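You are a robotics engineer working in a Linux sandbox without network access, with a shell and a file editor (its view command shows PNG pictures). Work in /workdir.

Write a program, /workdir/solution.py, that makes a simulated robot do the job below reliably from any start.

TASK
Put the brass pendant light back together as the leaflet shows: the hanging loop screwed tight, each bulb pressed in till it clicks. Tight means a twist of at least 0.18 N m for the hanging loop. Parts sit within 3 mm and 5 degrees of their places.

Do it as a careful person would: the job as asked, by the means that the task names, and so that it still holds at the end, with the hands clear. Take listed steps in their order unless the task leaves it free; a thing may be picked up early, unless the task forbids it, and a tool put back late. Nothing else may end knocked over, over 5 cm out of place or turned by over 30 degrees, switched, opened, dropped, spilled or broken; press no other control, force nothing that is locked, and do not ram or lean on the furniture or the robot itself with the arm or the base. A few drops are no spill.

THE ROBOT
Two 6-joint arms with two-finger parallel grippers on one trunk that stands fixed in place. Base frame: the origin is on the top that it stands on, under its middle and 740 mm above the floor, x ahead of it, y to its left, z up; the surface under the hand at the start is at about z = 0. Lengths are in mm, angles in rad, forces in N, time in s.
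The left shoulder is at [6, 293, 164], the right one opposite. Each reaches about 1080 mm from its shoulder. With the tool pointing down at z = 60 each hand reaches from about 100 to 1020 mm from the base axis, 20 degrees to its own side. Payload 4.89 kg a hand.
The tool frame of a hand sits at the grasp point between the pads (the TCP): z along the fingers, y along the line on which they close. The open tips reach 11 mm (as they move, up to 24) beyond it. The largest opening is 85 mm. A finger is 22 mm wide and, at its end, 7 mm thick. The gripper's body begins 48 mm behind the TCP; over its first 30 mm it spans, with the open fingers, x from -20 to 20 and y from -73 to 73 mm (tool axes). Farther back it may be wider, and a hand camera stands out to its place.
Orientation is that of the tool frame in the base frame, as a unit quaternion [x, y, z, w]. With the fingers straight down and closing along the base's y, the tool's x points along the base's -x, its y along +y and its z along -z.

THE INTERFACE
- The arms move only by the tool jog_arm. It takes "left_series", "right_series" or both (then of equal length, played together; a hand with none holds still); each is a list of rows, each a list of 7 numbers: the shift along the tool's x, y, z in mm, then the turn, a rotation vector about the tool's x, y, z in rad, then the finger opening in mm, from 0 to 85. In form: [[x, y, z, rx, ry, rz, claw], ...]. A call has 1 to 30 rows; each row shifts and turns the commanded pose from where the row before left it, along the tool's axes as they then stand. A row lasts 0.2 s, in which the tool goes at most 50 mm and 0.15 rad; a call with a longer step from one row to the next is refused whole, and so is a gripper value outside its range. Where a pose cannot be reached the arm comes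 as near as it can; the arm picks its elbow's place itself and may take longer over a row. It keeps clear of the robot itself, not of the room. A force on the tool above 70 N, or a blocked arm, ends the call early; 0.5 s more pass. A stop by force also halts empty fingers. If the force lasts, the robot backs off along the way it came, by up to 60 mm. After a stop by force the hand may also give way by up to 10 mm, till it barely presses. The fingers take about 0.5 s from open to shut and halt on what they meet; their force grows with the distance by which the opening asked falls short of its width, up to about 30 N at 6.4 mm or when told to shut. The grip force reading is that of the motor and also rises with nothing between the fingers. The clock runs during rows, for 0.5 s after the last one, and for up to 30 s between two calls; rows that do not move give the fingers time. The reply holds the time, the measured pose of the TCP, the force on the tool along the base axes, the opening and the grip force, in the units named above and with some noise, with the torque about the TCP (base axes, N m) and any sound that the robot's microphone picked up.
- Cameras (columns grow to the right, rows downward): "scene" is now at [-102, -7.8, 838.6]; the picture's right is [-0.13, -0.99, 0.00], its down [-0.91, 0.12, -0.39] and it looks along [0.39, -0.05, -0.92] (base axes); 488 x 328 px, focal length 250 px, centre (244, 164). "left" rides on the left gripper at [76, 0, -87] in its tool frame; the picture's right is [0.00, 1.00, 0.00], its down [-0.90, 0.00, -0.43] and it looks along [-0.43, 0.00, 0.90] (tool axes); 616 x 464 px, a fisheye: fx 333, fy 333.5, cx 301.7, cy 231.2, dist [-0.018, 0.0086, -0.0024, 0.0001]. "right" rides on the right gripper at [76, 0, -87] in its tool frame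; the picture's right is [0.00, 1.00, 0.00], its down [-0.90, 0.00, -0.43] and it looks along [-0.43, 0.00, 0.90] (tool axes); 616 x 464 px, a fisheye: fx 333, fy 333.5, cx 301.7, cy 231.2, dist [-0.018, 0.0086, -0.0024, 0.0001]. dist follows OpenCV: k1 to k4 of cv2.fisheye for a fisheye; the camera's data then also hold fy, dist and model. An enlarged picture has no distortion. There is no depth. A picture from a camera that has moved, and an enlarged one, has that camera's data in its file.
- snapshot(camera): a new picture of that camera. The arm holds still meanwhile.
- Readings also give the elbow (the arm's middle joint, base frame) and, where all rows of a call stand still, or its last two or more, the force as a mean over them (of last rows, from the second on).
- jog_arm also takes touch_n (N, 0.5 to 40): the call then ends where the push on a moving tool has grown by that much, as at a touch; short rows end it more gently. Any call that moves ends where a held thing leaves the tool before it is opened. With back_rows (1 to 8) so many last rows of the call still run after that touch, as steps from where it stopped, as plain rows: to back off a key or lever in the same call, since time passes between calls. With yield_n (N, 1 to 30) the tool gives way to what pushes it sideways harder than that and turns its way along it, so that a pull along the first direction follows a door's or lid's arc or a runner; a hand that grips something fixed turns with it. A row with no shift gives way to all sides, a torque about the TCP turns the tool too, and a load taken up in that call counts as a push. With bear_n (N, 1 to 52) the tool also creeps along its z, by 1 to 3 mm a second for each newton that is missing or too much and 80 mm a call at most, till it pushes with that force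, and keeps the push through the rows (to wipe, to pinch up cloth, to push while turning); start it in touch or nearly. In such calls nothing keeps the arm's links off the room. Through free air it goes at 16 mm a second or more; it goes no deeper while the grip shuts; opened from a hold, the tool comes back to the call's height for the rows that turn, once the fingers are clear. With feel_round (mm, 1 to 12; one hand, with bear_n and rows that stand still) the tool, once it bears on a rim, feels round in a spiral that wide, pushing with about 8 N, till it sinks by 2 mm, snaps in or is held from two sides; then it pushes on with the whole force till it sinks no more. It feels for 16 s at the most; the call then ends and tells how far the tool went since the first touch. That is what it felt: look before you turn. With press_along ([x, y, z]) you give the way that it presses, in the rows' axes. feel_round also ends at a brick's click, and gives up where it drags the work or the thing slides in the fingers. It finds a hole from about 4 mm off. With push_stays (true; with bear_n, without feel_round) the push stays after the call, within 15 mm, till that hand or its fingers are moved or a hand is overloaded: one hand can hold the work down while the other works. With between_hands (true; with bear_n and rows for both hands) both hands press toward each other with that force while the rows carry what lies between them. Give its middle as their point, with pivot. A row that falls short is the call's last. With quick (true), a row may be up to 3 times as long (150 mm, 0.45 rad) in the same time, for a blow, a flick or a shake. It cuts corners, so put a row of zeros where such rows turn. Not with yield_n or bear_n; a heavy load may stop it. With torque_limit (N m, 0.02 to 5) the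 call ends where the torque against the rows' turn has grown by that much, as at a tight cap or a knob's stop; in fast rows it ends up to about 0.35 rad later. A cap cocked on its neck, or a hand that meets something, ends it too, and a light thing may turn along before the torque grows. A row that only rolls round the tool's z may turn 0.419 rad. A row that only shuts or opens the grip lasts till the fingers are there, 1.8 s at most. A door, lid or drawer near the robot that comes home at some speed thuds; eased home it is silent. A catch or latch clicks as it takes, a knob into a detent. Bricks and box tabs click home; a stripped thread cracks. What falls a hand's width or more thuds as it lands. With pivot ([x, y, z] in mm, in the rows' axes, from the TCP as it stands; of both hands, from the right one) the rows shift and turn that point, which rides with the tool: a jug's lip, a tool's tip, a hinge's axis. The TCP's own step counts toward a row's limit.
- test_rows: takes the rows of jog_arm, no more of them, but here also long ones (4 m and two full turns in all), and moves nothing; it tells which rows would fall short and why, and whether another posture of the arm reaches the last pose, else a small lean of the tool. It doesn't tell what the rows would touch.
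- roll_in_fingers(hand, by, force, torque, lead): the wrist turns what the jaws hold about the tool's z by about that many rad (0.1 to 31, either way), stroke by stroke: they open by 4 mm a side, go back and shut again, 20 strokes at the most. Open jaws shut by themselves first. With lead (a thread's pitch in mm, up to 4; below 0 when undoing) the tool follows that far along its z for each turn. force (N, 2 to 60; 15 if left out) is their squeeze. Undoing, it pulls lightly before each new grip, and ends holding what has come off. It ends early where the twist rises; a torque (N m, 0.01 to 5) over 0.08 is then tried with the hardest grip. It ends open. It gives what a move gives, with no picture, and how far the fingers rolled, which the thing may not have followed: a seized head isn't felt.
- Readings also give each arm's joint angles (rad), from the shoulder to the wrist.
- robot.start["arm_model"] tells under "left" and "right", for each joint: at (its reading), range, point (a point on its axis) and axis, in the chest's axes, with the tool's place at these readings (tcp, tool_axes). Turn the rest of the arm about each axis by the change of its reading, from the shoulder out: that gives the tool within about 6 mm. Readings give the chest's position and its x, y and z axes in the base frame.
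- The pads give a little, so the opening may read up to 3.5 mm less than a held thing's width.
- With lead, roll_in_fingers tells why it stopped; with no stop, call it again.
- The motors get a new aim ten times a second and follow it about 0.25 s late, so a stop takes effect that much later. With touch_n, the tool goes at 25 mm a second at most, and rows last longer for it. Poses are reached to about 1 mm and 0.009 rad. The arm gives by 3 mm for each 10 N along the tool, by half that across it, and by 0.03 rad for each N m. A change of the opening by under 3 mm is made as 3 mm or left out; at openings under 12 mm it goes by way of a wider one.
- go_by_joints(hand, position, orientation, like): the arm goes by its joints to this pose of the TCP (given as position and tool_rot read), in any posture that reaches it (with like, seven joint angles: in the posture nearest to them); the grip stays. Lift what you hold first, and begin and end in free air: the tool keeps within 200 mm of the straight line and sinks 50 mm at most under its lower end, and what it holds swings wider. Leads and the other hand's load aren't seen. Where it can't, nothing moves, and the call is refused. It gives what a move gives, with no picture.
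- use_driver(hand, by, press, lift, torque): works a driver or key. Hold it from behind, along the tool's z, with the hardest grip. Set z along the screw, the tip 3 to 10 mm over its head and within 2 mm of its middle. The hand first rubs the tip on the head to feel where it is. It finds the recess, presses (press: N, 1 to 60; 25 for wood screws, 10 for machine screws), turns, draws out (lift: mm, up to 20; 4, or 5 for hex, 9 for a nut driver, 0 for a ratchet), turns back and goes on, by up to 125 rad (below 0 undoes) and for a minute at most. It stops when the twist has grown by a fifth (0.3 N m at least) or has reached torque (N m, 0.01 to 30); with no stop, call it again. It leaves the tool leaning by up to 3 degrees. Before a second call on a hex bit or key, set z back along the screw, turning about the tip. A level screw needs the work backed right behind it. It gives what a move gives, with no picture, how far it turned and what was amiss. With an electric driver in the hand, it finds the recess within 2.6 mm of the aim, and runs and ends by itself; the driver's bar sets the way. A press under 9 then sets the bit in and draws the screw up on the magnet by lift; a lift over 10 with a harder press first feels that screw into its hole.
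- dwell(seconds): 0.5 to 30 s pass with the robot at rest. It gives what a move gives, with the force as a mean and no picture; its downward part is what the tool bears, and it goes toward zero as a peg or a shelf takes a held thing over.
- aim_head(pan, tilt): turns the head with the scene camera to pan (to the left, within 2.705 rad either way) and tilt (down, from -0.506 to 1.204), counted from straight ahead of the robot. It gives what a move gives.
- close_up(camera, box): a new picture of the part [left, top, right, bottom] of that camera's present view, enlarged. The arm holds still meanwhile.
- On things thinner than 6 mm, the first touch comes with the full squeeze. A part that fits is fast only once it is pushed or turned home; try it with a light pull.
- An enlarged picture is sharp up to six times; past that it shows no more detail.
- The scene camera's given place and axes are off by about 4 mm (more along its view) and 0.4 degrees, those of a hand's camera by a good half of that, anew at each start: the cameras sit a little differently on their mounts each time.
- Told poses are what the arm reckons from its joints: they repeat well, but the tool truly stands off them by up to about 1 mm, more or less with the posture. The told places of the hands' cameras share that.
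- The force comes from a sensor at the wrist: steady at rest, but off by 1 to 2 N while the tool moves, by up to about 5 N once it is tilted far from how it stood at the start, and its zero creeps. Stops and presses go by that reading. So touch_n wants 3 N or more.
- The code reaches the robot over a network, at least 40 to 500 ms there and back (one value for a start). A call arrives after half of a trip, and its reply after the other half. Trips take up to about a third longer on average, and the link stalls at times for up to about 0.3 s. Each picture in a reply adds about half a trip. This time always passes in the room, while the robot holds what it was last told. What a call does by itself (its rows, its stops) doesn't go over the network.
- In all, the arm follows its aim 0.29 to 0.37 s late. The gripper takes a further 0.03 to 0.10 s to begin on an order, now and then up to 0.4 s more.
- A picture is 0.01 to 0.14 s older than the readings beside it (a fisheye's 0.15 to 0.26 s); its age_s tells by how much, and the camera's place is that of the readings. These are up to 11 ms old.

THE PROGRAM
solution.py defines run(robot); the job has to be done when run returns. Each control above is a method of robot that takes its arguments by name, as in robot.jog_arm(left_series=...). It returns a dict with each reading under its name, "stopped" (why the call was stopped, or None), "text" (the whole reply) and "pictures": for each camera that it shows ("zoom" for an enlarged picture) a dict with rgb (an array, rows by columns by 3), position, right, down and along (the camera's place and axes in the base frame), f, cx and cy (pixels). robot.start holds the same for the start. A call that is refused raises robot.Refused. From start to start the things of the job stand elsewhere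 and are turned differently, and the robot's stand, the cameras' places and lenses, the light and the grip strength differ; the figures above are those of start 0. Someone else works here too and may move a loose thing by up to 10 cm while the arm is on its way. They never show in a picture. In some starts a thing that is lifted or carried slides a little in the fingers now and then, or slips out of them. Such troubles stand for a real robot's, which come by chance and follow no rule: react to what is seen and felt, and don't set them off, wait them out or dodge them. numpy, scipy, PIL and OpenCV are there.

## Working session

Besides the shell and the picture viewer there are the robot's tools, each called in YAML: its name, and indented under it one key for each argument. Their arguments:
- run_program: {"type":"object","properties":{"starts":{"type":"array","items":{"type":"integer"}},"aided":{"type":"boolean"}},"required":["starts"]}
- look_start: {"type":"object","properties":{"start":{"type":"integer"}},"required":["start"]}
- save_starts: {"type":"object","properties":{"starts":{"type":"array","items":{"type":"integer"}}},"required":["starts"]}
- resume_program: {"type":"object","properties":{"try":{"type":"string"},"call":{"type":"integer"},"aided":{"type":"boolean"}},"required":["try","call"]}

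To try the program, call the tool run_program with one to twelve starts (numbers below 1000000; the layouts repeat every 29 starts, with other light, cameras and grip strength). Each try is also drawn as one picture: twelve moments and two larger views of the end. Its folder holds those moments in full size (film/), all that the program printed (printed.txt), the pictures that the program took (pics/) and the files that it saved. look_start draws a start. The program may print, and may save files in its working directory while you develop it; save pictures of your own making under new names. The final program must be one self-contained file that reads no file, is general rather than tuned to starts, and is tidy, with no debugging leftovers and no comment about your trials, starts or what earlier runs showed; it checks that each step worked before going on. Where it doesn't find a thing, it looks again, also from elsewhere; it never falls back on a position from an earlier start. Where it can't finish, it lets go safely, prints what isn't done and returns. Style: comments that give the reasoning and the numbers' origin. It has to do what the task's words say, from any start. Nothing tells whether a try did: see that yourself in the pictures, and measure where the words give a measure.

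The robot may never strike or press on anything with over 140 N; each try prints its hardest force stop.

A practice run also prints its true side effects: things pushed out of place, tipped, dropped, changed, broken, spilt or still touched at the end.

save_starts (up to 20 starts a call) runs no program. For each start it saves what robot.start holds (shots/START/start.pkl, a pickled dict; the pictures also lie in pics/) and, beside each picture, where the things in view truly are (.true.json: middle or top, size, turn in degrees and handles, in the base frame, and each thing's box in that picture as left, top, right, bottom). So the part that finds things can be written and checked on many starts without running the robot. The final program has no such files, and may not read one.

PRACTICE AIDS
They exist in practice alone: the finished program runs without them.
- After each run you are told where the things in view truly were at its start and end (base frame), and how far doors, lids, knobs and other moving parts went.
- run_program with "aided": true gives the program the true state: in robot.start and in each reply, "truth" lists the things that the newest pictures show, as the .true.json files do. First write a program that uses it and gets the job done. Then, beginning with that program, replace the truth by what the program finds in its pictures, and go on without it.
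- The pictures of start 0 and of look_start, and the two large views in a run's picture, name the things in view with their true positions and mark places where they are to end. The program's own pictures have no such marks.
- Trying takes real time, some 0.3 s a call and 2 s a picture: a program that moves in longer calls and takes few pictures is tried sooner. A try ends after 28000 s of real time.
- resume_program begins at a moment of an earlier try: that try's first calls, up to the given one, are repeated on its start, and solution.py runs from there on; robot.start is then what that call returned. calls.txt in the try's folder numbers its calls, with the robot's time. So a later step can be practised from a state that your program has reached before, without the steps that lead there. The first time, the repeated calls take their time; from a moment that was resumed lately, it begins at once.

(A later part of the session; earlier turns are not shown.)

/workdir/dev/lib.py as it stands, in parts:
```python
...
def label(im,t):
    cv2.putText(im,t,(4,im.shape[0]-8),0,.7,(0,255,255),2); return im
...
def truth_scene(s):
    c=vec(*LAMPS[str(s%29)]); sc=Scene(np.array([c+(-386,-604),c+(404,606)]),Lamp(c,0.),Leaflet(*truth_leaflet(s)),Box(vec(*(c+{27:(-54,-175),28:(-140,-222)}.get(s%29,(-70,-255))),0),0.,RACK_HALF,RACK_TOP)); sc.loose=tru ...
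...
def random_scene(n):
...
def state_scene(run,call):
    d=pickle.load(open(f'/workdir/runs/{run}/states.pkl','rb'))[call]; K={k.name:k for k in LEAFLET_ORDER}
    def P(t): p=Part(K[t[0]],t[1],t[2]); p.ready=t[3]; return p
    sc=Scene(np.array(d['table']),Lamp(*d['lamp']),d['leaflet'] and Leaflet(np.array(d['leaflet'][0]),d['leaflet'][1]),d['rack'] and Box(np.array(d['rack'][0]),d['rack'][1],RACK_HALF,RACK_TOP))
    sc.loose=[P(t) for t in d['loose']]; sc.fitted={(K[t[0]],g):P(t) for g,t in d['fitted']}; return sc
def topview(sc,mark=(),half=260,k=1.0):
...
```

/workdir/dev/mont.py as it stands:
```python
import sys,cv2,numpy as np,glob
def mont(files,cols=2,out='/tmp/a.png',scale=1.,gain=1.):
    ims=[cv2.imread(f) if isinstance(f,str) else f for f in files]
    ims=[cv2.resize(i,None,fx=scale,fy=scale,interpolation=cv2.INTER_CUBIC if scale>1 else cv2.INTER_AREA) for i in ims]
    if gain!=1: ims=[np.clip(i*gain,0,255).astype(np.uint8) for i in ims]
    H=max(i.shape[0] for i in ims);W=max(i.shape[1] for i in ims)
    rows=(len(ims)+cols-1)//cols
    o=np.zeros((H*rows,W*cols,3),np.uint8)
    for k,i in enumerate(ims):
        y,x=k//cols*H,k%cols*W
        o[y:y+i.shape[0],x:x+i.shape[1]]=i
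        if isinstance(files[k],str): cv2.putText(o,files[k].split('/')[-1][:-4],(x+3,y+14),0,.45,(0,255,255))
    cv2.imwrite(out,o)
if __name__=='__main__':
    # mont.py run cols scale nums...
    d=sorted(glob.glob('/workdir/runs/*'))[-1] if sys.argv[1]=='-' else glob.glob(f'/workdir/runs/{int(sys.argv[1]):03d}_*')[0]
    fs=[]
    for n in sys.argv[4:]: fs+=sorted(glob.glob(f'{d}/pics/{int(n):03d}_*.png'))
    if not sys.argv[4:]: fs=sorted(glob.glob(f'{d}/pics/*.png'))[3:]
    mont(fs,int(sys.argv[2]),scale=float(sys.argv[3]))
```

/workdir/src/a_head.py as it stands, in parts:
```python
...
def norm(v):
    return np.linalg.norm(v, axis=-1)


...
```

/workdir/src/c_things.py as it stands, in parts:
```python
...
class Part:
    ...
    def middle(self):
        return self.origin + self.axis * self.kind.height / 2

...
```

```bash
cd /workdir; cat src/a_head.py src/c_things.py; cat dev/q7.py dev/p1.py dev/lib.py
```

```text
"""Put the brass pendant light back together, in the order of its leaflet:
column, collar and hanging loop on the centre rod, then dishes, sleeves, bulbs and shades on the arms.

Lengths are in mm, angles in rad, forces in N; places are in the robot's base frame.
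"""
import contextlib
import copy
import itertools
import re

import cv2
import numpy as np
from scipy.ndimage import gaussian_filter1d, map_coordinates
from scipy.optimize import least_squares
from scipy.spatial.transform import Rotation


class Trouble(Exception):
    """A step did not come out as it should; the caller looks again and tries anew."""


def vec(*values):
    return np.array(values, float)


UP = vec(0, 0, 1)


def norm(v):
    return np.linalg.norm(v, axis=-1)


def unit(v):
    return v / np.maximum(norm(v), 1e-9)[..., None]


def turn(rotation_vector):
    return Rotation.from_rotvec(rotation_vector).as_matrix()


def turn_between(first, second):
    """The rotation vector, in the axes of `first`, that leads to `second`."""
    return Rotation.from_matrix(first.T @ second).as_rotvec()


def heading(angle):
    return vec(np.cos(angle), np.sin(angle), 0)


def headings(angles):
    return np.stack([np.cos(angles), np.sin(angles), 0 * angles], -1)


def tool_axes(yaw, lean=0.0):
    """Fingers down, the camera on the side opposite to `yaw`; `lean` swings the fingers toward `yaw`."""
    return turn(yaw * UP) @ turn(vec(0, -lean, 0)) @ np.diag([-1.0, 1.0, -1.0])


def yaw_of(axes):
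    """The `yaw` of tool_axes."""
    return np.arctan2(-axes[0, 1], axes[1, 1])


def axes_about(axis):
    """Axes with z along `axis` and x as nearly downward as it can be (so y is level)."""
    down = -UP + axis * axis[2]
    x = unit(down) if norm(down) > 1e-6 else vec(1, 0, 0)
    return np.stack([x, np.cross(axis, x), axis], 1)


# ----------------------------------------------------------------------------------------------
# The lamp and its parts. All sizes were measured in enlarged pictures of the things themselves.
# ----------------------------------------------------------------------------------------------

PLATE_HALF, PLATE_TOP = vec(50, 50), 14.0  # the wooden plate that holds the lamp on the table
ROD_TOP, SOCKET_TOP = 160.0, 116.0
ARM_REACH, TUBE_RADIUS = 105.0, 4.5        # from the rod to each of the three sockets
ARM_LINE = ((28, 47), (45, 52), (72, 25), (98, 24), (105, 45))  # a lamp arm: (from the rod, height)
RACK_HALF, RACK_TOP = vec(22, 75), 13.0
HUB = Solid((14, 0), (14, 26), (53, 26), (57, 16), (62, 16), (62, 5), (159, 5), (160, 4), (160, 0))
SOCKET = Solid((45, 0), (45, 8.5), (62.9, 8.5), (62.9, 16.9), (66, 16.9), (66, 8.5), (115, 8.5), (116, 7.5),
               (116, 5.75), (115.1, 4.86), (105, 4.86), (105, 0))
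LEAFLET_HALF, LEAFLET_DEPTH, LEAFLET_TOP = 210.0, 153.0, 265.0  # an A3 sheet that leans back by 30 degrees


class Colour:
    """A range of colours, as (lightness, red against green, blue against green).

    They are logarithms and are taken against the green table close by, which cancels the light and
    the camera's colour cast. The range runs from a colour in shadow to the same in full light.
    """

    def __init__(self, dark, bright, spread):
        self.dark, self.bright, self.spread = (np.array(v, np.float32) for v in (dark, bright, spread))

    def match(self, tint):
        """1 within the range, falling to 0.5 at `spread` from it."""
        lit = np.clip((tint[..., :1] - self.dark[0]) / (self.bright[0] - self.dark[0]), 0, 1)
        off = (((tint - self.dark - lit * (self.bright - self.dark)) / self.spread) ** 2).sum(-1)
        return 1 / (1 + off * off * off)


GREEN = Colour((-0.8, 0, -0.01), (0.2, 0, 0), (0.4, 0.05, 0.06))
BLUE = Colour((-0.8, -0.2, 0.5), (0.4, -0.25, 0.7), (0.6, 0.35, 0.35))
BRASS = Colour((-0.7, 0.3, -0.55), (0.9, 0.27, -0.25), (0.5, 0.15, 0.28))
AMBER = Colour((-0.6, 0.57, -0.9), (0.4, 0.57, -0.75), (0.5, 0.17, 0.6))
IVORY = Colour((-0.9, 0.22, -0.25), (1.0, 0.18, -0.03), (0.4, 0.09, 0.1))
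WHITE = Colour((0.3, 0.16, 0.05), (1.3, 0.16, 0.1), (0.35, 0.07, 0.08))
FROSTED = Colour((0.05, 0.085, 0.03), (0.75, 0.13, 0.12), (0.3, 0.055, 0.07))
WOOD = Colour((-0.5, 0.47, -0.36), (0.8, 0.42, -0.24), (0.5, 0.14, 0.17))
BRASS_OR_WOOD = Colour((-0.7, 0.4, -0.55), (0.9, 0.38, -0.3), (0.5, 0.26, 0.35))
# Upright is a hair off the vertical, so that an axis still tells which way the loop's ring faces.
UPRIGHT, UPSIDE_DOWN = np.pi / 2 - 1e-4, -np.pi / 2


class Kind:
    """A kind of part. All are round about their axis, but for the ring of the hanging loop.

    wall, bore: the outside from the lower end up and the inside from there down, as (height, radius)
    rests:      how it can rest on the table, as the rise of its axis; the first is the usual one
    grips:      the heights at which the pads can take it, the best first
    end_grips:  (height, width) for pads that overlap only one of its ends, enough to move it when it lies
    inset:      how far the fingertips reach past that point
    seat:       the height of its lower end on the finished lamp
    """

    def __init__(self, name, count, colour, wall, bore, rests, grips, inset, seat, end_grips=(), ring=None):
        self.name, self.count, self.colour, self.rests = name, count, colour, rests
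        self.bodies = [Solid(*wall, *bore)] + ([ring] if ring else [])
        self.wires = np.vstack([body.wires for body in self.bodies])
        self.profile = np.array(wall, float)
        if ring:
            arc = (ring.radius + ring.tube) * headings(np.linspace(-0.9, np.pi / 2, 7))[:, 1::-1]
            self.profile = np.vstack([wall, arc + (ring.middle[2], 0)])
        self.height, self.radius = self.profile[-1, 0], self.profile[:, 1].max()
        self.grips, self.end_grips, self.inset, self.seat = grips, end_grips, inset, seat
        self.either_way_up = np.allclose(self.profile, (self.profile * (-1, 1) + (self.height, 0))[::-1])

    def radius_at(self, height):
        return np.interp(height, *self.profile.T)

    def width_at(self, grip):
        return 2 * self.radius_at(grip + np.arange(-6, 7)).max()

    def resting(self, place, rise, yaw=0.0):
        """A part of this kind on the table, with its middle over `place`."""
        axis = heading(yaw) * np.cos(rise) + UP * np.sin(rise)
        part = Part(self, vec(*place[:2], 0) - axis * self.height / 2, axis)
        part.origin[2] -= part.wires()[..., 2].min() - WIRE_GAP / 2 * np.cos(rise)
        return part


COLUMN = Kind("blue glass column", 1, BLUE,
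              [(0, 16), (5.5, 16), (7.8, 12.7), (14, 18.9), (22, 21.9), (32, 21.9), (42.5, 17.6), (51, 13), (70, 13)],
              [(70, 6.7), (68.8, 5.5), (1.2, 5.5), (0, 6.7)], (UPRIGHT, -0.23, UPSIDE_DOWN),
              grips=(62, 27), inset=8, seat=62)
COLLAR = Kind("brass collar", 1, BRASS, [(0, 13), (5, 18), (15, 18), (20, 13)],
              [(20, 6.7), (18.8, 5.5), (1.2, 5.5), (0, 6.7)], (UPRIGHT, 0), grips=(10,), inset=7, seat=132)
LOOP = Kind("hanging loop", 1, BRASS, [(0, 12.3), (0.7, 12.95), (12.8, 12.95), (15.5, 10.9), (18, 7)],
            [(18, 0), (12, 0), (12, 5.25), (0.9, 5.25), (0, 6.15)],
            (-0.3, UPRIGHT), grips=(8,), inset=6, seat=159, end_grips=((37, 31.5),), ring=Ring(31, 12.85, 2.9))
DISH = Kind("amber glass dish", 3, AMBER, [(0, 27.2), (2.15, 29.4), (14.2, 29.4)],
            [(14.2, 26.85), (5.45, 25.35), (4.1, 8.95), (0, 8.95)], (UPRIGHT, 0, UPSIDE_DOWN),
            grips=(8,), inset=6, seat=66)
SLEEVE = Kind("candle sleeve", 3, IVORY, [(0, 12.2), (44.5, 12.2)], [(44.5, 9.9), (43.5, 8.95), (1, 8.95), (0, 9.9)],
              (UPRIGHT, 0), grips=(34, 22), inset=10, seat=70.5)
BULB = Kind("candle bulb", 3, WHITE,
            [(0, 3.4), (1, 4.4), (9.5, 4.4), (9.55, 6.55), (13.1, 6.55), (20.1, 9.55), (33.2, 9.55), (44.4, 5.1),
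             (47.3, 0.1)],
            [(47.3, 0), (0, 0)], (0,), grips=(27,), inset=8, seat=106.7, end_grips=((17, 19.1), (37, 19.1)))
SHADE = Kind("frosted glass shade", 3, FROSTED,
             [(0, 24.5), (13.8, 24.5), (38.9, 28.85), (58.4, 28.85), (87.3, 24.05), (99.8, 25.85)],
             [(99.8, 23.55), (87.3, 21.75), (58.4, 26.55), (38.9, 26.55), (13.8, 22.2), (0, 22.2)],
             (UPRIGHT, 0, UPSIDE_DOWN), grips=(63, 40), inset=14, seat=70.5)
LOOP_TIGHT = COLLAR.seat + COLLAR.height  # from its seat on the rod's end it screws down onto the collar
LEAFLET_ORDER = (COLUMN, COLLAR, LOOP, DISH, SLEEVE, BULB, SHADE)


class Part:
    """One part: `origin` is the middle of its lower end, `axis` points from there to its upper end."""

    def __init__(self, kind, origin, axis=UP):
        self.kind, self.origin, self.axis = kind, np.array(origin, float), np.array(axis, float)
        self.ready = False  # on the table: known to be within reach when its turn comes; on the lamp: known to be home

    @property
    def middle(self):
        return self.origin + self.axis * self.kind.height / 2

    @property
    def top(self):
        return self.origin + self.axis * self.kind.height

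    @property
    def standing(self):
        return abs(self.axis[2]) > 0.9

    @property
    def rise(self):
        return np.arcsin(np.clip(self.axis[2], -1, 1))

    @property
    def yaw(self):
        return np.arctan2(self.axis[1], self.axis[0])

    def look_alikes(self):
        """A part on the table, and the same end for end if it can rest so and that makes a difference."""
        kind = self.kind
        if kind.either_way_up or self.standing and UPSIDE_DOWN not in kind.rests:
            return [self]
        return [self, kind.resting(self.middle, -self.rise if self.standing else self.rise, self.yaw + np.pi)]

    def wires(self):
        return self.origin + self.kind.wires @ axes_about(self.axis).T

    def distance(self, points):
        return Placed(self.kind.bodies, self.origin, axes_about(self.axis)).distance(points)

    def balls(self):
        """Balls (x, y, z, radius) that fill the part's outline: rings of them where it is wide."""
        frame, balls = axes_about(self.axis), []
        size = min(9.0, self.kind.height / 2)
        for height in np.linspace(size, self.kind.height - size, int(self.kind.height / 12) + 1):
            centre = self.origin + height * self.axis
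            radius = self.kind.radius_at(np.linspace(height - 5, height + 5, 3)).max()
            if radius < 14:
                balls.append([*centre, radius])
            else:
                balls += [[*(centre + frame @ heading(a) * (radius - size)), size + 1]
                          for a in np.arange(0, 2 * np.pi, np.pi / 5)]
        return np.array(balls)


class Lamp:
    """The fixed body of the lamp."""

    def __init__(self, centre, yaw):
        self.centre, self.yaw = vec(centre[0], centre[1], 0), yaw
        self.plate = Box(self.centre, yaw, PLATE_HALF, PLATE_TOP)

    def arm_direction(self, peg):
        return heading(self.yaw + peg * 2 * np.pi / 3)

    def peg(self, peg):
        """The foot point of the rod (peg None) or of socket 0, 1 or 2."""
        return self.centre if peg is None else self.centre + ARM_REACH * self.arm_direction(peg)

    def tubes(self):
        """The three bent arms as (end, end, radius)."""
        lines = [[self.centre + reach * self.arm_direction(peg) + height * UP for reach, height in ARM_LINE]
                 for peg in range(3)]
        return [(start, end, TUBE_RADIUS) for line in lines for start, end in zip(line, line[1:])]

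    def wires(self):
        sockets = [self.peg(peg) + SOCKET.wires for peg in range(3)]
        tubes = [np.linspace(start, end, 20)[:, None] + (radius - 1) * CIRCLE for start, end, radius in self.tubes()]
        return np.vstack([self.centre + HUB.wires, self.plate.wires(), *sockets, *tubes])

    def distance(self, points):
        found = np.full(len(points), Solid.MARGIN)
        near = norm(points[:, :2] - self.centre[:2]) < ARM_REACH + 17 + Solid.MARGIN
        near &= points[:, 2] < ROD_TOP + Solid.MARGIN
        points = points[near]
        sockets = [SOCKET.distance(points - self.peg(peg)) for peg in range(3)]
        found[near] = np.min([HUB.distance(points - self.centre), self.plate.distance(points),
                              to_capsules(points, self.tubes()), *sockets], 0)
        return found


class Leaflet:
    """The leaflet on its stand, a wedge. It leans back along `yaw` from `edge`, the middle of its lower edge."""

    def __init__(self, edge, yaw):
        self.edge, self.axes = edge, turn(yaw * UP)

    def distance(self, points):
        back, along, up = ((points - self.edge) @ self.axes).T
        sheet = (up * LEAFLET_DEPTH - back * LEAFLET_TOP) / np.hypot(LEAFLET_DEPTH, LEAFLET_TOP)
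        return np.max([sheet, -back, back - LEAFLET_DEPTH - 45, abs(along) - LEAFLET_HALF - 5, up - LEAFLET_TOP], 0) - 3

    def balls(self):
        """Balls that cover the sheet and the wedge's two ends."""
        points = np.array([(back, along, share * LEAFLET_TOP * back / LEAFLET_DEPTH)
                           for back in np.linspace(0, LEAFLET_DEPTH, 34)
                           for along in np.linspace(-LEAFLET_HALF, LEAFLET_HALF, 43)
                           for share in ((1,) if abs(along) < LEAFLET_HALF else np.linspace(0, 1, 20))])
        return np.c_[self.edge + points @ self.axes.T, np.full(len(points), 8.0)]


from lib import *
S={'138':lambda:(state_scene('033_start138',48),(320,-94)),'1026':lambda:(random_scene(1026),(288,-197)),'1043':lambda:(random_scene(1043),(278,-201)),'1062':lambda:(random_scene(1062),(375,96)),'1069':lambda:(random_scene(1069),(256,-103)),'1078':lambda:(random_scene(1078),(276,-118))}
rng=np.random.default_rng(0)
for n in sys.argv[1:]:
    sc,at=S[n](); p=min(sc.loose,key=lambda p:norm(p.middle[:2]-at)); rest=sc.changed(gone=[p]); k=p.kind
    print('==',n,short(k),p.middle,round(np.degrees(p.yaw)),'strokes',[round(np.degrees(np.arctan2(s[1],s[0]))) for m,s in sc.open_strokes(p)])
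    G=[]
    for _ in range(2500):
        tilt,roll,side=rng.uniform(-1.2,1.2),rng.uniform(-.6,.6),rng.integers(2)
        if k is BULB and rng.random()<.3:
            G.append((('ends',round(np.degrees(tilt)),round(np.degrees(roll/2))),Grasp(p,p.middle,k.height,7,turn(roll/2*heading(p.yaw+np.pi/2))@tool_axes(p.yaw+np.pi/2+side*np.pi,tilt))))
        else:
            grip=rng.uniform(12,42) if k is BULB else rng.choice([8,37]); w=19.1 if k is BULB else 25.9 if grip==8 else 31.5
            G.append(((round(grip),round(np.degrees(tilt)*(1-2*side)),round(np.degrees(roll))),Grasp(p,p.origin+grip*p.axis,w,k.inset,turn(roll*p.axis)@tool_axes(p.yaw+side*np.pi,tilt))))
    for hand in SIDE:
        room=rest.room(hand); res=[]
        for w in {g.width for _,g in G}:
            GG=[x for x in G if x[1].width==w]
            gaps=room.clearance(solve_poses(hand,[(g.position,g.axes) for _,g in GG]),w+6)
            res+=[(round(float(gaps[i]),1),GG[i][0],round(float(copy.copy(GG[i][1]).find_ways(room,sc.room(hand))),1)) for i in np.argsort(-gaps)[:3] if gaps[i]>0]
        print(' grasp',hand,sorted(res,key=lambda r:-r[0])[:4])
    # pushes
    balls=p.balls(); things=rest.room('left'); dirs=[]
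    for u in CIRCLE:
        gaps=[(things.to_things(balls[:,:3]+s)-balls[:,3]).min() for s in np.linspace(0*UP,40*u,10)]
        if min(gaps)>min(gaps[0]-1.5,3): dirs.append(u)
    print(' free dirs',[round(np.degrees(np.arctan2(u[1],u[0]))) for u in dirs])
    for opening in (0,85):
        hb=hand_balls(opening); P=[]
        for _ in range(1200):
            u=dirs[rng.integers(len(dirs))]; yaw,tilt,roll=rng.uniform(-np.pi,np.pi),rng.uniform(-1.15,1.15),rng.uniform(-.8,.8)
            ax=tool_axes(yaw,tilt)@turn(vec(roll,0,0)); pts=hb[:,:3]@ax.T; low=(pts[:,2]-hb[:,3]).argmin()
            if hb[low,2]<0: continue
            tipsel=(hb[:,2]>-15); side=np.sign(hb[low,1]); tip=ax@vec(0,side*(opening/2+3)*(opening>0),fingertip(opening)-3)
            aim=p.origin+p.axis*rng.uniform(8,k.height-8)-tip; aim[2]=rng.uniform(1.5,9)-(pts[low,2]-hb[low,3])
            places=aim-np.outer(np.arange(70,-1,-2),u)
            gaps=(p.distance((places[:,None]+pts[tipsel]).reshape(-1,3)).reshape(len(places),-1)-hb[tipsel,3]).min(1)
            if gaps.min()>-4 or gaps[0]<4: continue
            P.append((places[max(np.argmax(gaps<3)-1,0)],ax,u,tilt,roll))
        for hand in SIDE:
            room=rest.room(hand)
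            g=np.min([room.clearance(solve_poses(hand,[(a+s*u,ax) for a,ax,u,_,_ in P]),opening) for s in (0,15,30)],0)
            print(' push',opening,hand,int((g>1.5).sum()),'of',len(P),[(round(float(g[i]),1),round(np.degrees(np.arctan2(P[i][2][1],P[i][2][0]))),round(np.degrees(P[i][3])),round(np.degrees(P[i][4])),round(float(Way(sc.room(hand),P[i][0],P[i][1],opening).gap),1)) for i in np.argsort(-g)[:3] if g[i]>0])
from lib import *
for s in map(int,sys.argv[1:]):
    sc=truth_scene(s) if s<1000 else random_scene(s); t=time.time(); o=[]; n=0
    try:
        for kind in LEAFLET_ORDER:
            while sc.open_pegs(kind):
                g,on=sc.next_move(kind); p=g.part; rest=sc.changed(gone=[p]); n+=1
                if n>30: raise Trouble('endless')
                if isinstance(g,Push):
                    q=Part(p.kind,p.origin+g.stroke*.9,p.axis); sc=rest.changed(added=[q]); o.append(f"[{short(kind)}>PUSH {short(p.kind)} {g.hand[0]} {g.stroke[:2].round()} z{g.position[2]:.0f} t{np.degrees(np.arccos(min(1,-g.axes[2,2]))):.0f} g{g.way_in.gap:.1f} b{g.bite:.0f}]")
                elif on:
                    pl=rest.placings(g.hand,g.held,g.width)[0]; sc=rest.changed(fitted=[(kind,pl.peg)])
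                    if g.merit<9 or g.gap<2: o.append(f"{short(kind)}:{g.hand[0]}{np.degrees(lean_of(g.held)):.0f}m{g.merit:.0f}g{g.gap:.0f}p{pl.gap:.0f}")
                else:
                    l=rest.good_laying(g,g.held); sc=rest.changed(added=[l[2]])
                    o.append(f"[{short(kind)}>{short(p.kind)} {g.hand[0]} w{g.width:.0f} t{np.degrees(np.arccos(min(1,-g.axes[2,2]))):.0f} g{g.gap:.1f} by{norm(l[2].middle-p.middle):.0f}]")
    except Trouble as e: o.append(f'**{e}**')
    print(s,*o,f'{time.time()-t:.0f}s',flush=True)
import glob, os, sys
os.environ["OMP_NUM_THREADS"]=os.environ["OPENBLAS_NUM_THREADS"]="1"
for _f in sorted(glob.glob('/workdir/src/[a-x]_*.py')): exec(compile(open(_f).read(),_f,'exec'),globals())
np.set_printoptions(precision=2, suppress=True, linewidth=170)
import pickle, json, time
from mont import mont
def loadpic(path):
    p=json.load(open(path+'.json')); p['rgb']=cv2.imread(path+'.png')[:,:,::-1].copy(); return Picture(p)
def rundir(n): return glob.glob(f'/workdir/runs/{n:03d}_*')[0]
def runpic(n,k): return loadpic(glob.glob(f'{rundir(n)}/pics/{k:03d}_*.png')[0][:-4])
def startof(s): return pickle.load(open(f'/workdir/shots/{s}/start.pkl','rb'))
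def mounted(pic,mount):
    "told camera pose -> calibrated"
    R=pic.axes@MOUNT_AXES.T; tcp=pic.position-R@MOUNT
    return pic.placed(tcp+R@mount[0],R@mount[1]),tcp,R
def draw(pic,outline,origin,axes,im=None,col=(0,0,255),gain=1.):
    if im is None: im=np.clip(pic.rgb[:,:,::-1]*gain,0,255).astype(np.uint8).copy()
    P,_=outline((pic.position-origin)@axes)
    for u,v in pic.project(origin+P@axes.T): cv2.circle(im,(int(u*16),int(v*16)),14,col,-1,cv2.LINE_AA,4)
    return im
def label(im,t):
    cv2.putText(im,t,(4,im.shape[0]-8),0,.7,(0,255,255),2); return im
def runpics(n,M):
    "calibrated pictures of an experiment run: {call: (picture, readings)}"
    log=pickle.load(open(rundir(n)+'/log.pkl','rb')); fs=[f for f in sorted(glob.glob(rundir(n)+'/pics/*.png')) if '/000_' not in f][-len(log):]; out={}
    for f,(h,r) in zip(fs,log):
        p=loadpic(f[:-4]); R=p.axes@MOUNT_AXES.T
        out[int(os.path.basename(f)[:3])]=(p.placed(np.array(r[h+'_position'])+R@M[h][0],R@M[h][1]),r)
    return out
def mounts(s):
    st=startof(s); return {h:find_mount(Picture(st['pictures'][h]),st[h+'_width']) for h in SIDE}
def rect(pic,O,U,V,ur,vr,sc=3,grid=10,gain=1.,lab=2):
    us=np.arange(ur[0],ur[1],1/sc); vs=np.arange(vr[1],vr[0],-1/sc); uu,vv=np.meshgrid(us,vs)
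    m=pic.project(np.array(O,float)+uu[...,None]*np.array(U,float)+vv[...,None]*np.array(V,float)).astype(np.float32)
    im=np.clip(cv2.remap(pic.rgb[:,:,::-1].copy(),m[...,0],m[...,1],cv2.INTER_CUBIC)*gain,0,255).astype(np.uint8); o=im.copy()
    for u in range(int(np.ceil(ur[0]/grid))*grid,int(ur[1]),grid):
        x=int(round((u-ur[0])*sc)); cv2.line(o,(x,0),(x,o.shape[0]),(0,255,255) if u%(grid*lab)==0 else (0,140,140))
    for v in range(int(np.ceil(vr[0]/grid))*grid,int(vr[1]),grid):
        y=int(round((vr[1]-v)*sc)); cv2.line(o,(0,y),(o.shape[1],y),(0,255,255) if v%(grid*lab)==0 else (0,140,140))
    o=cv2.addWeighted(o,.3,im,.7,0)
    for u in range(int(np.ceil(ur[0]/grid/lab))*grid*lab,int(ur[1]),grid*lab): cv2.putText(o,str(u),(int((u-ur[0])*sc)-8,12),0,.4,(0,255,0))
    for v in range(int(np.ceil(vr[0]/grid/lab))*grid*lab,int(vr[1]),grid*lab): cv2.putText(o,str(v),(0,int((vr[1]-v)*sc)+4),0,.4,(0,255,0))
    return o
def frame_of(held):
    level = unit(np.cross(vec(0, 1, 0), held.axis)); return np.stack([level, np.cross(held.axis, level), held.axis], 1)
def drawheld(p,f,w,gain=1.3):
    F=frame_of(f); return draw(p,outline_of(f.kind.bodies,[Fingers(w,f.origin,F)]),f.origin,F,gain=gain)
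KIND={k.name:k for k in LEAFLET_ORDER}
LAY=json.load(open('/workdir/layouts.json'))
def truth_parts(s):
    out=[]
    for t in (LAY[str(s%29)] if np.isscalar(s) else s):
        k=KIND.get(t['name'])
        if k is None: continue
        c=vec(*t['centre'])
        if k is BULB: ax=heading(np.radians(t['yaw']+180)); c[2]=9.55
        elif k is LOOP: ax=heading(np.radians(t['yaw']-90))*np.cos(.3)-UP*np.sin(.3); c[2]=9.3
        else: ax=UP; c[2]=k.height/2
        out.append(Part(k,c-ax*k.height/2,ax))
    return out
def truth_leaflet(s):
    t=[t for t in LAY[str(s%29)] if t['name']=='leaflet'][0]; yaw=np.radians(t['yaw']+90)
    return vec(*t['centre'][:2],0)-heading(yaw)*96.5,yaw
def surveys():
    for d in sorted(glob.glob('/workdir/runs/01[78]_*'),key=lambda d:int(d.split('start')[1])):
        s=int(d.split('start')[1]); st,log=pickle.load(open(d+'/survey.pkl','rb'))
        M={h:find_mount(Picture(st['pictures'][h]),85) for h in SIDE}; out=[]
        for h,r,data,_ in log:
            p=Picture(data); R=p.axes@MOUNT_AXES.T
            out.append((h,r,p.placed(np.array(r[h+'_position'])+R@M[h][0],R@M[h][1])))
        yield s,out
LAMPS=json.load(open('/workdir/lamps.json'))
def truth_scene(s):
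    c=vec(*LAMPS[str(s%29)]); sc=Scene(np.array([c+(-386,-604),c+(404,606)]),Lamp(c,0.),Leaflet(*truth_leaflet(s)),Box(vec(*(c+{27:(-54,-175),28:(-140,-222)}.get(s%29,(-70,-255))),0),0.,RACK_HALF,RACK_TOP)); sc.loose=truth_parts(s); return sc
def short(k): return k.name.split()[-1]
def scene_of(d):
    def P(t): p=Part(KIND[t[0]],t[1],t[2]); p.ready=t[3]; return p
    sc=Scene(np.array(d['table']),Lamp(*d['lamp']),d['leaflet'] and Leaflet(np.array(d['leaflet'][0]),d['leaflet'][1]),d['rack'] and Box(np.array(d['rack'][0]),d['rack'][1],RACK_HALF,RACK_TOP))
    sc.loose=[P(t) for t in d['loose']]; sc.fitted={(KIND[t[0]],g):P(t) for g,t in d['fitted']}; return sc
def state(run,call): return pickle.load(open(f'/workdir/runs/{run}/states.pkl','rb'))[call]
def heldpic(f):
    d=pickle.load(open(f,'rb')); pos,ax,fo,ce=d['cam']
    p=Picture(dict(rgb=cv2.imdecode(d['jpg'],1),position=pos,right=ax[:,0],down=ax[:,1],along=ax[:,2],f=fo[0],fy=fo[1],cx=ce[0],cy=ce[1]))
    h=Part(KIND[d['held'][0]],*d['held'][1:]); P,A=d['pose']; c=carried(h,P,A).middle
    t=min(d['truth'],key=lambda t:norm(vec(*t['centre'])-c)) if d['truth'] else None
    d['true']=(vec(*t['centre'])-P)@A if t else None
    return p,h,d
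def random_scene(n):
    rng=np.random.default_rng(n); base=[truth_scene(s) for s in range(29)]; sc=truth_scene(int(rng.integers(29))); sc.loose=[]
    pool={k:[(p.middle-b.lamp.centre) for b in base for p in b.loose if p.kind is k] for k in LEAFLET_ORDER}
    for k in LEAFLET_ORDER[::-1]:
        for _ in range(k.count):
            while True:
                at=sc.lamp.centre+pool[k][rng.integers(len(pool[k]))]+rng.normal(0,18,3)
                p=k.resting(at,k.rests[0],rng.uniform(-np.pi,np.pi)); w=p.wires().reshape(-1,3)[::5]
                if sc.lamp.distance(w).min()>1 and min(t.distance(w).min() for t in [sc.rack,sc.leaflet,*sc.loose])>18 and min(t.distance(w).min() for t in ROBOT_FEET)>24 and (at[:2]>sc.table[0]+50).all() and (at[:2]<sc.table[1]-50).all(): break
            sc.loose.append(p)
    return sc
def state_scene(run,call):
    d=pickle.load(open(f'/workdir/runs/{run}/states.pkl','rb'))[call]; K={k.name:k for k in LEAFLET_ORDER}
    def P(t): p=Part(K[t[0]],t[1],t[2]); p.ready=t[3]; return p
    sc=Scene(np.array(d['table']),Lamp(*d['lamp']),d['leaflet'] and Leaflet(np.array(d['leaflet'][0]),d['leaflet'][1]),d['rack'] and Box(np.array(d['rack'][0]),d['rack'][1],RACK_HALF,RACK_TOP))
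    sc.loose=[P(t) for t in d['loose']]; sc.fitted={(K[t[0]],g):P(t) for g,t in d['fitted']}; return sc
def topview(sc,mark=(),half=260,k=1.0):
    im=np.full((int(2*half*k),int(2*half*k),3),255,np.uint8); c=sc.lamp.centre
    def px(p): return np.stack([half-(p[...,1]-c[1]),half-(p[...,0]-c[0])],-1)*k
    def dr(w,col): cv2.polylines(im,list(np.round(16*px(w)).astype(np.int32)),True,col,1,cv2.LINE_8,4)
    dr(sc.lamp.plate.wires(),(150,200,230)); dr(sc.lamp.wires()[len(HUB.wires)+len(sc.lamp.plate.wires()):],(0,120,170)); dr(c+HUB.wires,(0,120,170))
    if sc.rack: dr(sc.rack.wires(),(60,90,140))
    for b in sc.leaflet.balls(): cv2.circle(im,px(b[:3]).astype(int).tolist(),2,(180,180,180))
    for f in ROBOT_FEET: dr(f.origin+f.bodies[0].wires,(90,90,90))
    for p in sc.loose+list(sc.fitted.values()): dr(p.wires(),(0,0,255) if p in mark else (0,150,0) if p.kind is not SHADE else (200,100,0))
    return im
```

```bash
cd /workdir/dev; cat > q8.py <<'E'
from lib import *
S={'138':lambda:(state_scene('033_start138',48),(320,-94)),'1026':lambda:(random_scene(1026),(288,-197)),'1043':lambda:(random_scene(1043),(278,-201)),'1062':lambda:(random_scene(1062),(375,96)),'1069':lambda:(random_scene(1069),(256,-103)),'1078':lambda:(random_scene(1078),(276,-118)),'22':lambda:(truth_scene(22),(320,-94))}
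if __name__=='__main__':
    ims=[]
    for n in S:
        sc,at=S[n](); p=min(sc.loose,key=lambda p:norm(p.middle[:2]-at)); ims.append(label(topview(sc,[p],half=170,k=1.2),n))
    ims.append(ims[-1]*0)
    cv2.imwrite('/tmp/q8.png',np.vstack([np.hstack(ims[:4]),np.hstack(ims[4:])]))
E
python3 q8.py
```

```text
(no output)
```

View /tmp/q8.png

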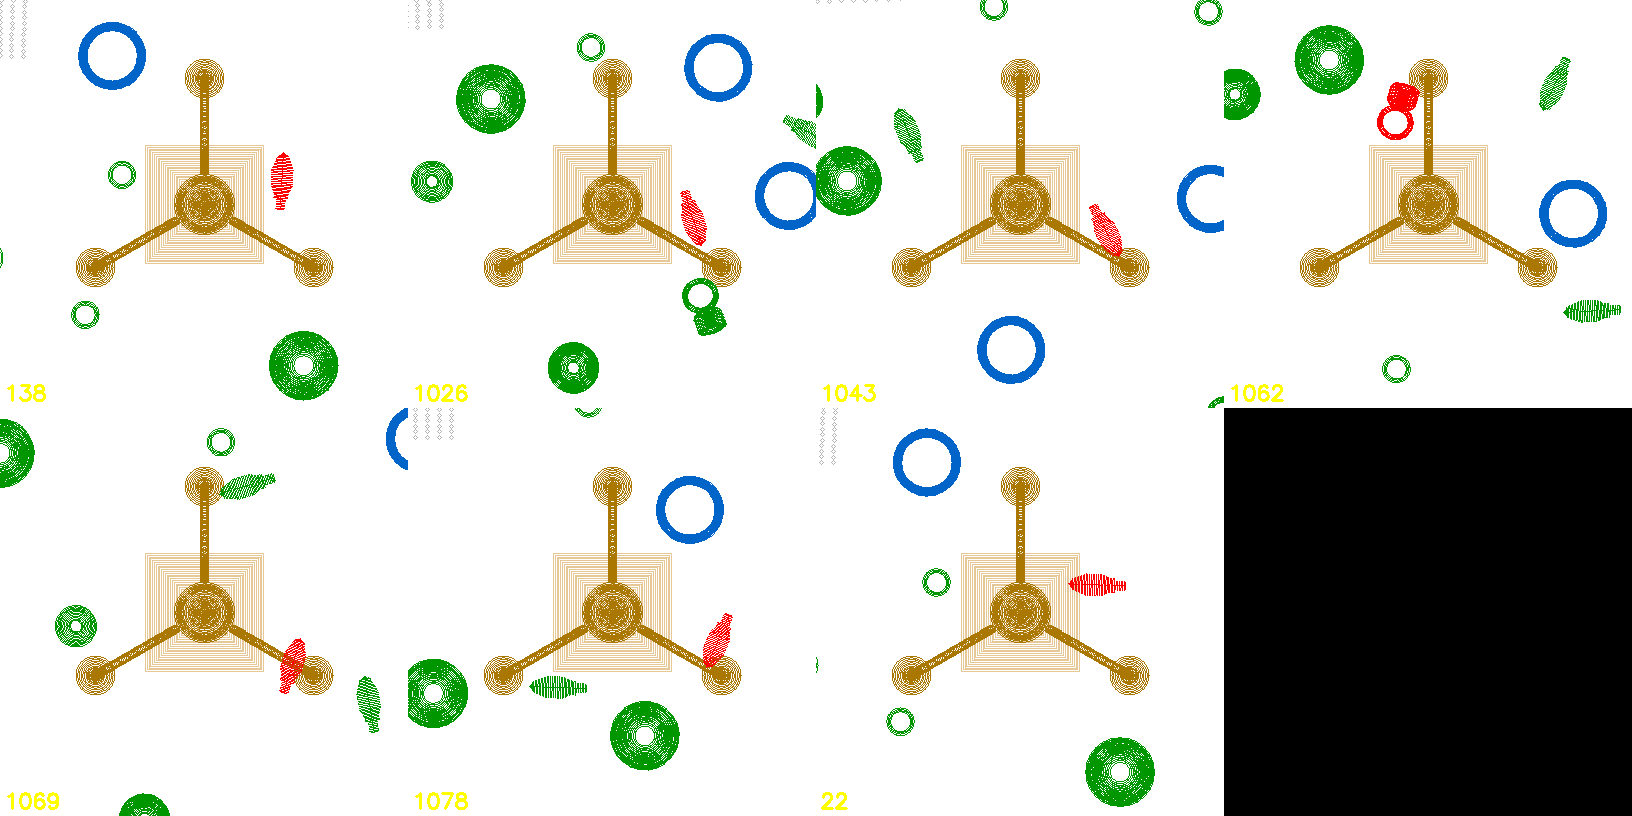

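```bash
cd /workdir; ls runs/033_start138; head -c 2500 runs/033_start138/printed.txt; echo; grep -n "STEP\|Trying\|TROUBLE" runs/033_start138/log.txt | head -40
```

```text
calls.txt
film
film.png
h0062.pkl
h0083.pkl
h0103.pkl
h0125.pkl
h0161.pkl
h0183.pkl
h0203.pkl
h0223.pkl
h0243.pkl
h0264.pkl
h0287.pkl
h0310.pkl
log.txt
o0025_peg.jpg
o0028_peg.jpg
o0031_peg.jpg
o0034_peg.jpg
o0039_peg.jpg
o0042_peg.jpg
o0045_peg.jpg
o0048_peg.jpg
o0052_rest.jpg
o0056_rest.jpg
o0062_held.jpg
o0069_seat.jpg
o0073_rest.jpg
o0077_rest.jpg
o0083_held.jpg
o0089_seat.jpg
o0095_rest.jpg
o0099_rest.jpg
o0103_held.jpg
o0115_rest.jpg
o0119_rest.jpg
o0125_held.jpg
o0151_rest.jpg
o0155_rest.jpg
o0161_held.jpg
o0167_seat.jpg
o0173_rest.jpg
o0177_rest.jpg
o0183_held.jpg
o0189_seat.jpg
o0193_rest.jpg
o0197_rest.jpg
o0203_held.jpg
o0209_seat.jpg
o0213_rest.jpg
o0217_rest.jpg
o0223_held.jpg
o0229_seat.jpg
o0233_rest.jpg
o0237_rest.jpg
o0243_held.jpg
o0250_seat.jpg
o0254_rest.jpg
o0258_rest.jpg
o0264_held.jpg
o0270_seat.jpg
o0276_rest.jpg
o0280_rest.jpg
o0287_held.jpg
o0300_rest.jpg
o0304_rest.jpg
o0310_held.jpg
pics
printed.txt
solution.py
states.pkl
Trying again: no way was found to take the candle bulb.
Stopped: the candle bulb could not be fitted.
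Not done: candle bulb (1), frosted glass shade (3).

11:  48   66.1 STEP column
25:  69  125.4 STEP collar
37:  89  174.9 STEP loop
51: 111  248.8 STEP loop
64: 135  308.7 STEP loop
68: 145  447.8 STEP dish
81: 167  507.4 STEP dish
94: 189  562.2 STEP dish
107: 209  615.5 STEP sleeve
119: 229  666.4 STEP sleeve
131: 250  713.3 STEP sleeve
143: 270  764.0 STEP bulb
156: 296  820.8 STEP bulb
168: 315  861.3 STEP bulb
169: 315  861.3 TROUBLE in next_move : no way was found to take the candle bulb
171: 315  861.3 STEP bulb
172: 315  861.3 TROUBLE in next_move : no way was found to take the candle bulb
174: 315  861.3 STEP bulb
175: 315  861.3 TROUBLE in next_move : no way was found to take the candle bulb
177: 315  861.3 STEP bulb
178: 315  861.3 TROUBLE in next_move : no way was found to take the candle bulb
180: 315  861.3 STEP bulb
181: 315  861.3 TROUBLE in next_move : no way was found to take the candle bulb
183: 315  861.3 STEP bulb
184: 315  861.3 TROUBLE in next_move : no way was found to take the candle bulb
186: 315  861.3 STEP bulb
187: 315  861.3 TROUBLE in next_move : no way was found to take the candle bulb
189: 315  861.3 STEP bulb
190: 315  861.3 TROUBLE in next_move : no way was found to take the candle bulb
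192: 315  861.3 STEP bulb
193: 315  861.3 TROUBLE in next_move : no way was found to take the candle bulb
195: 315  861.3 STEP bulb
196: 315  861.3 TROUBLE in next_move : no way was found to take the candle bulb
198: 315  861.3 STEP bulb
199: 315  861.3 TROUBLE in next_move : no way was found to take the candle bulb
201: 315  861.3 STEP bulb
202: 315  861.3 TROUBLE in next_move : no way was found to take the candle bulb
204: 315  861.3 STEP bulb
205: 315  861.3 TROUBLE in next_move : no way was found to take the candle bulb
207: 315  861.3 STEP bulb
```

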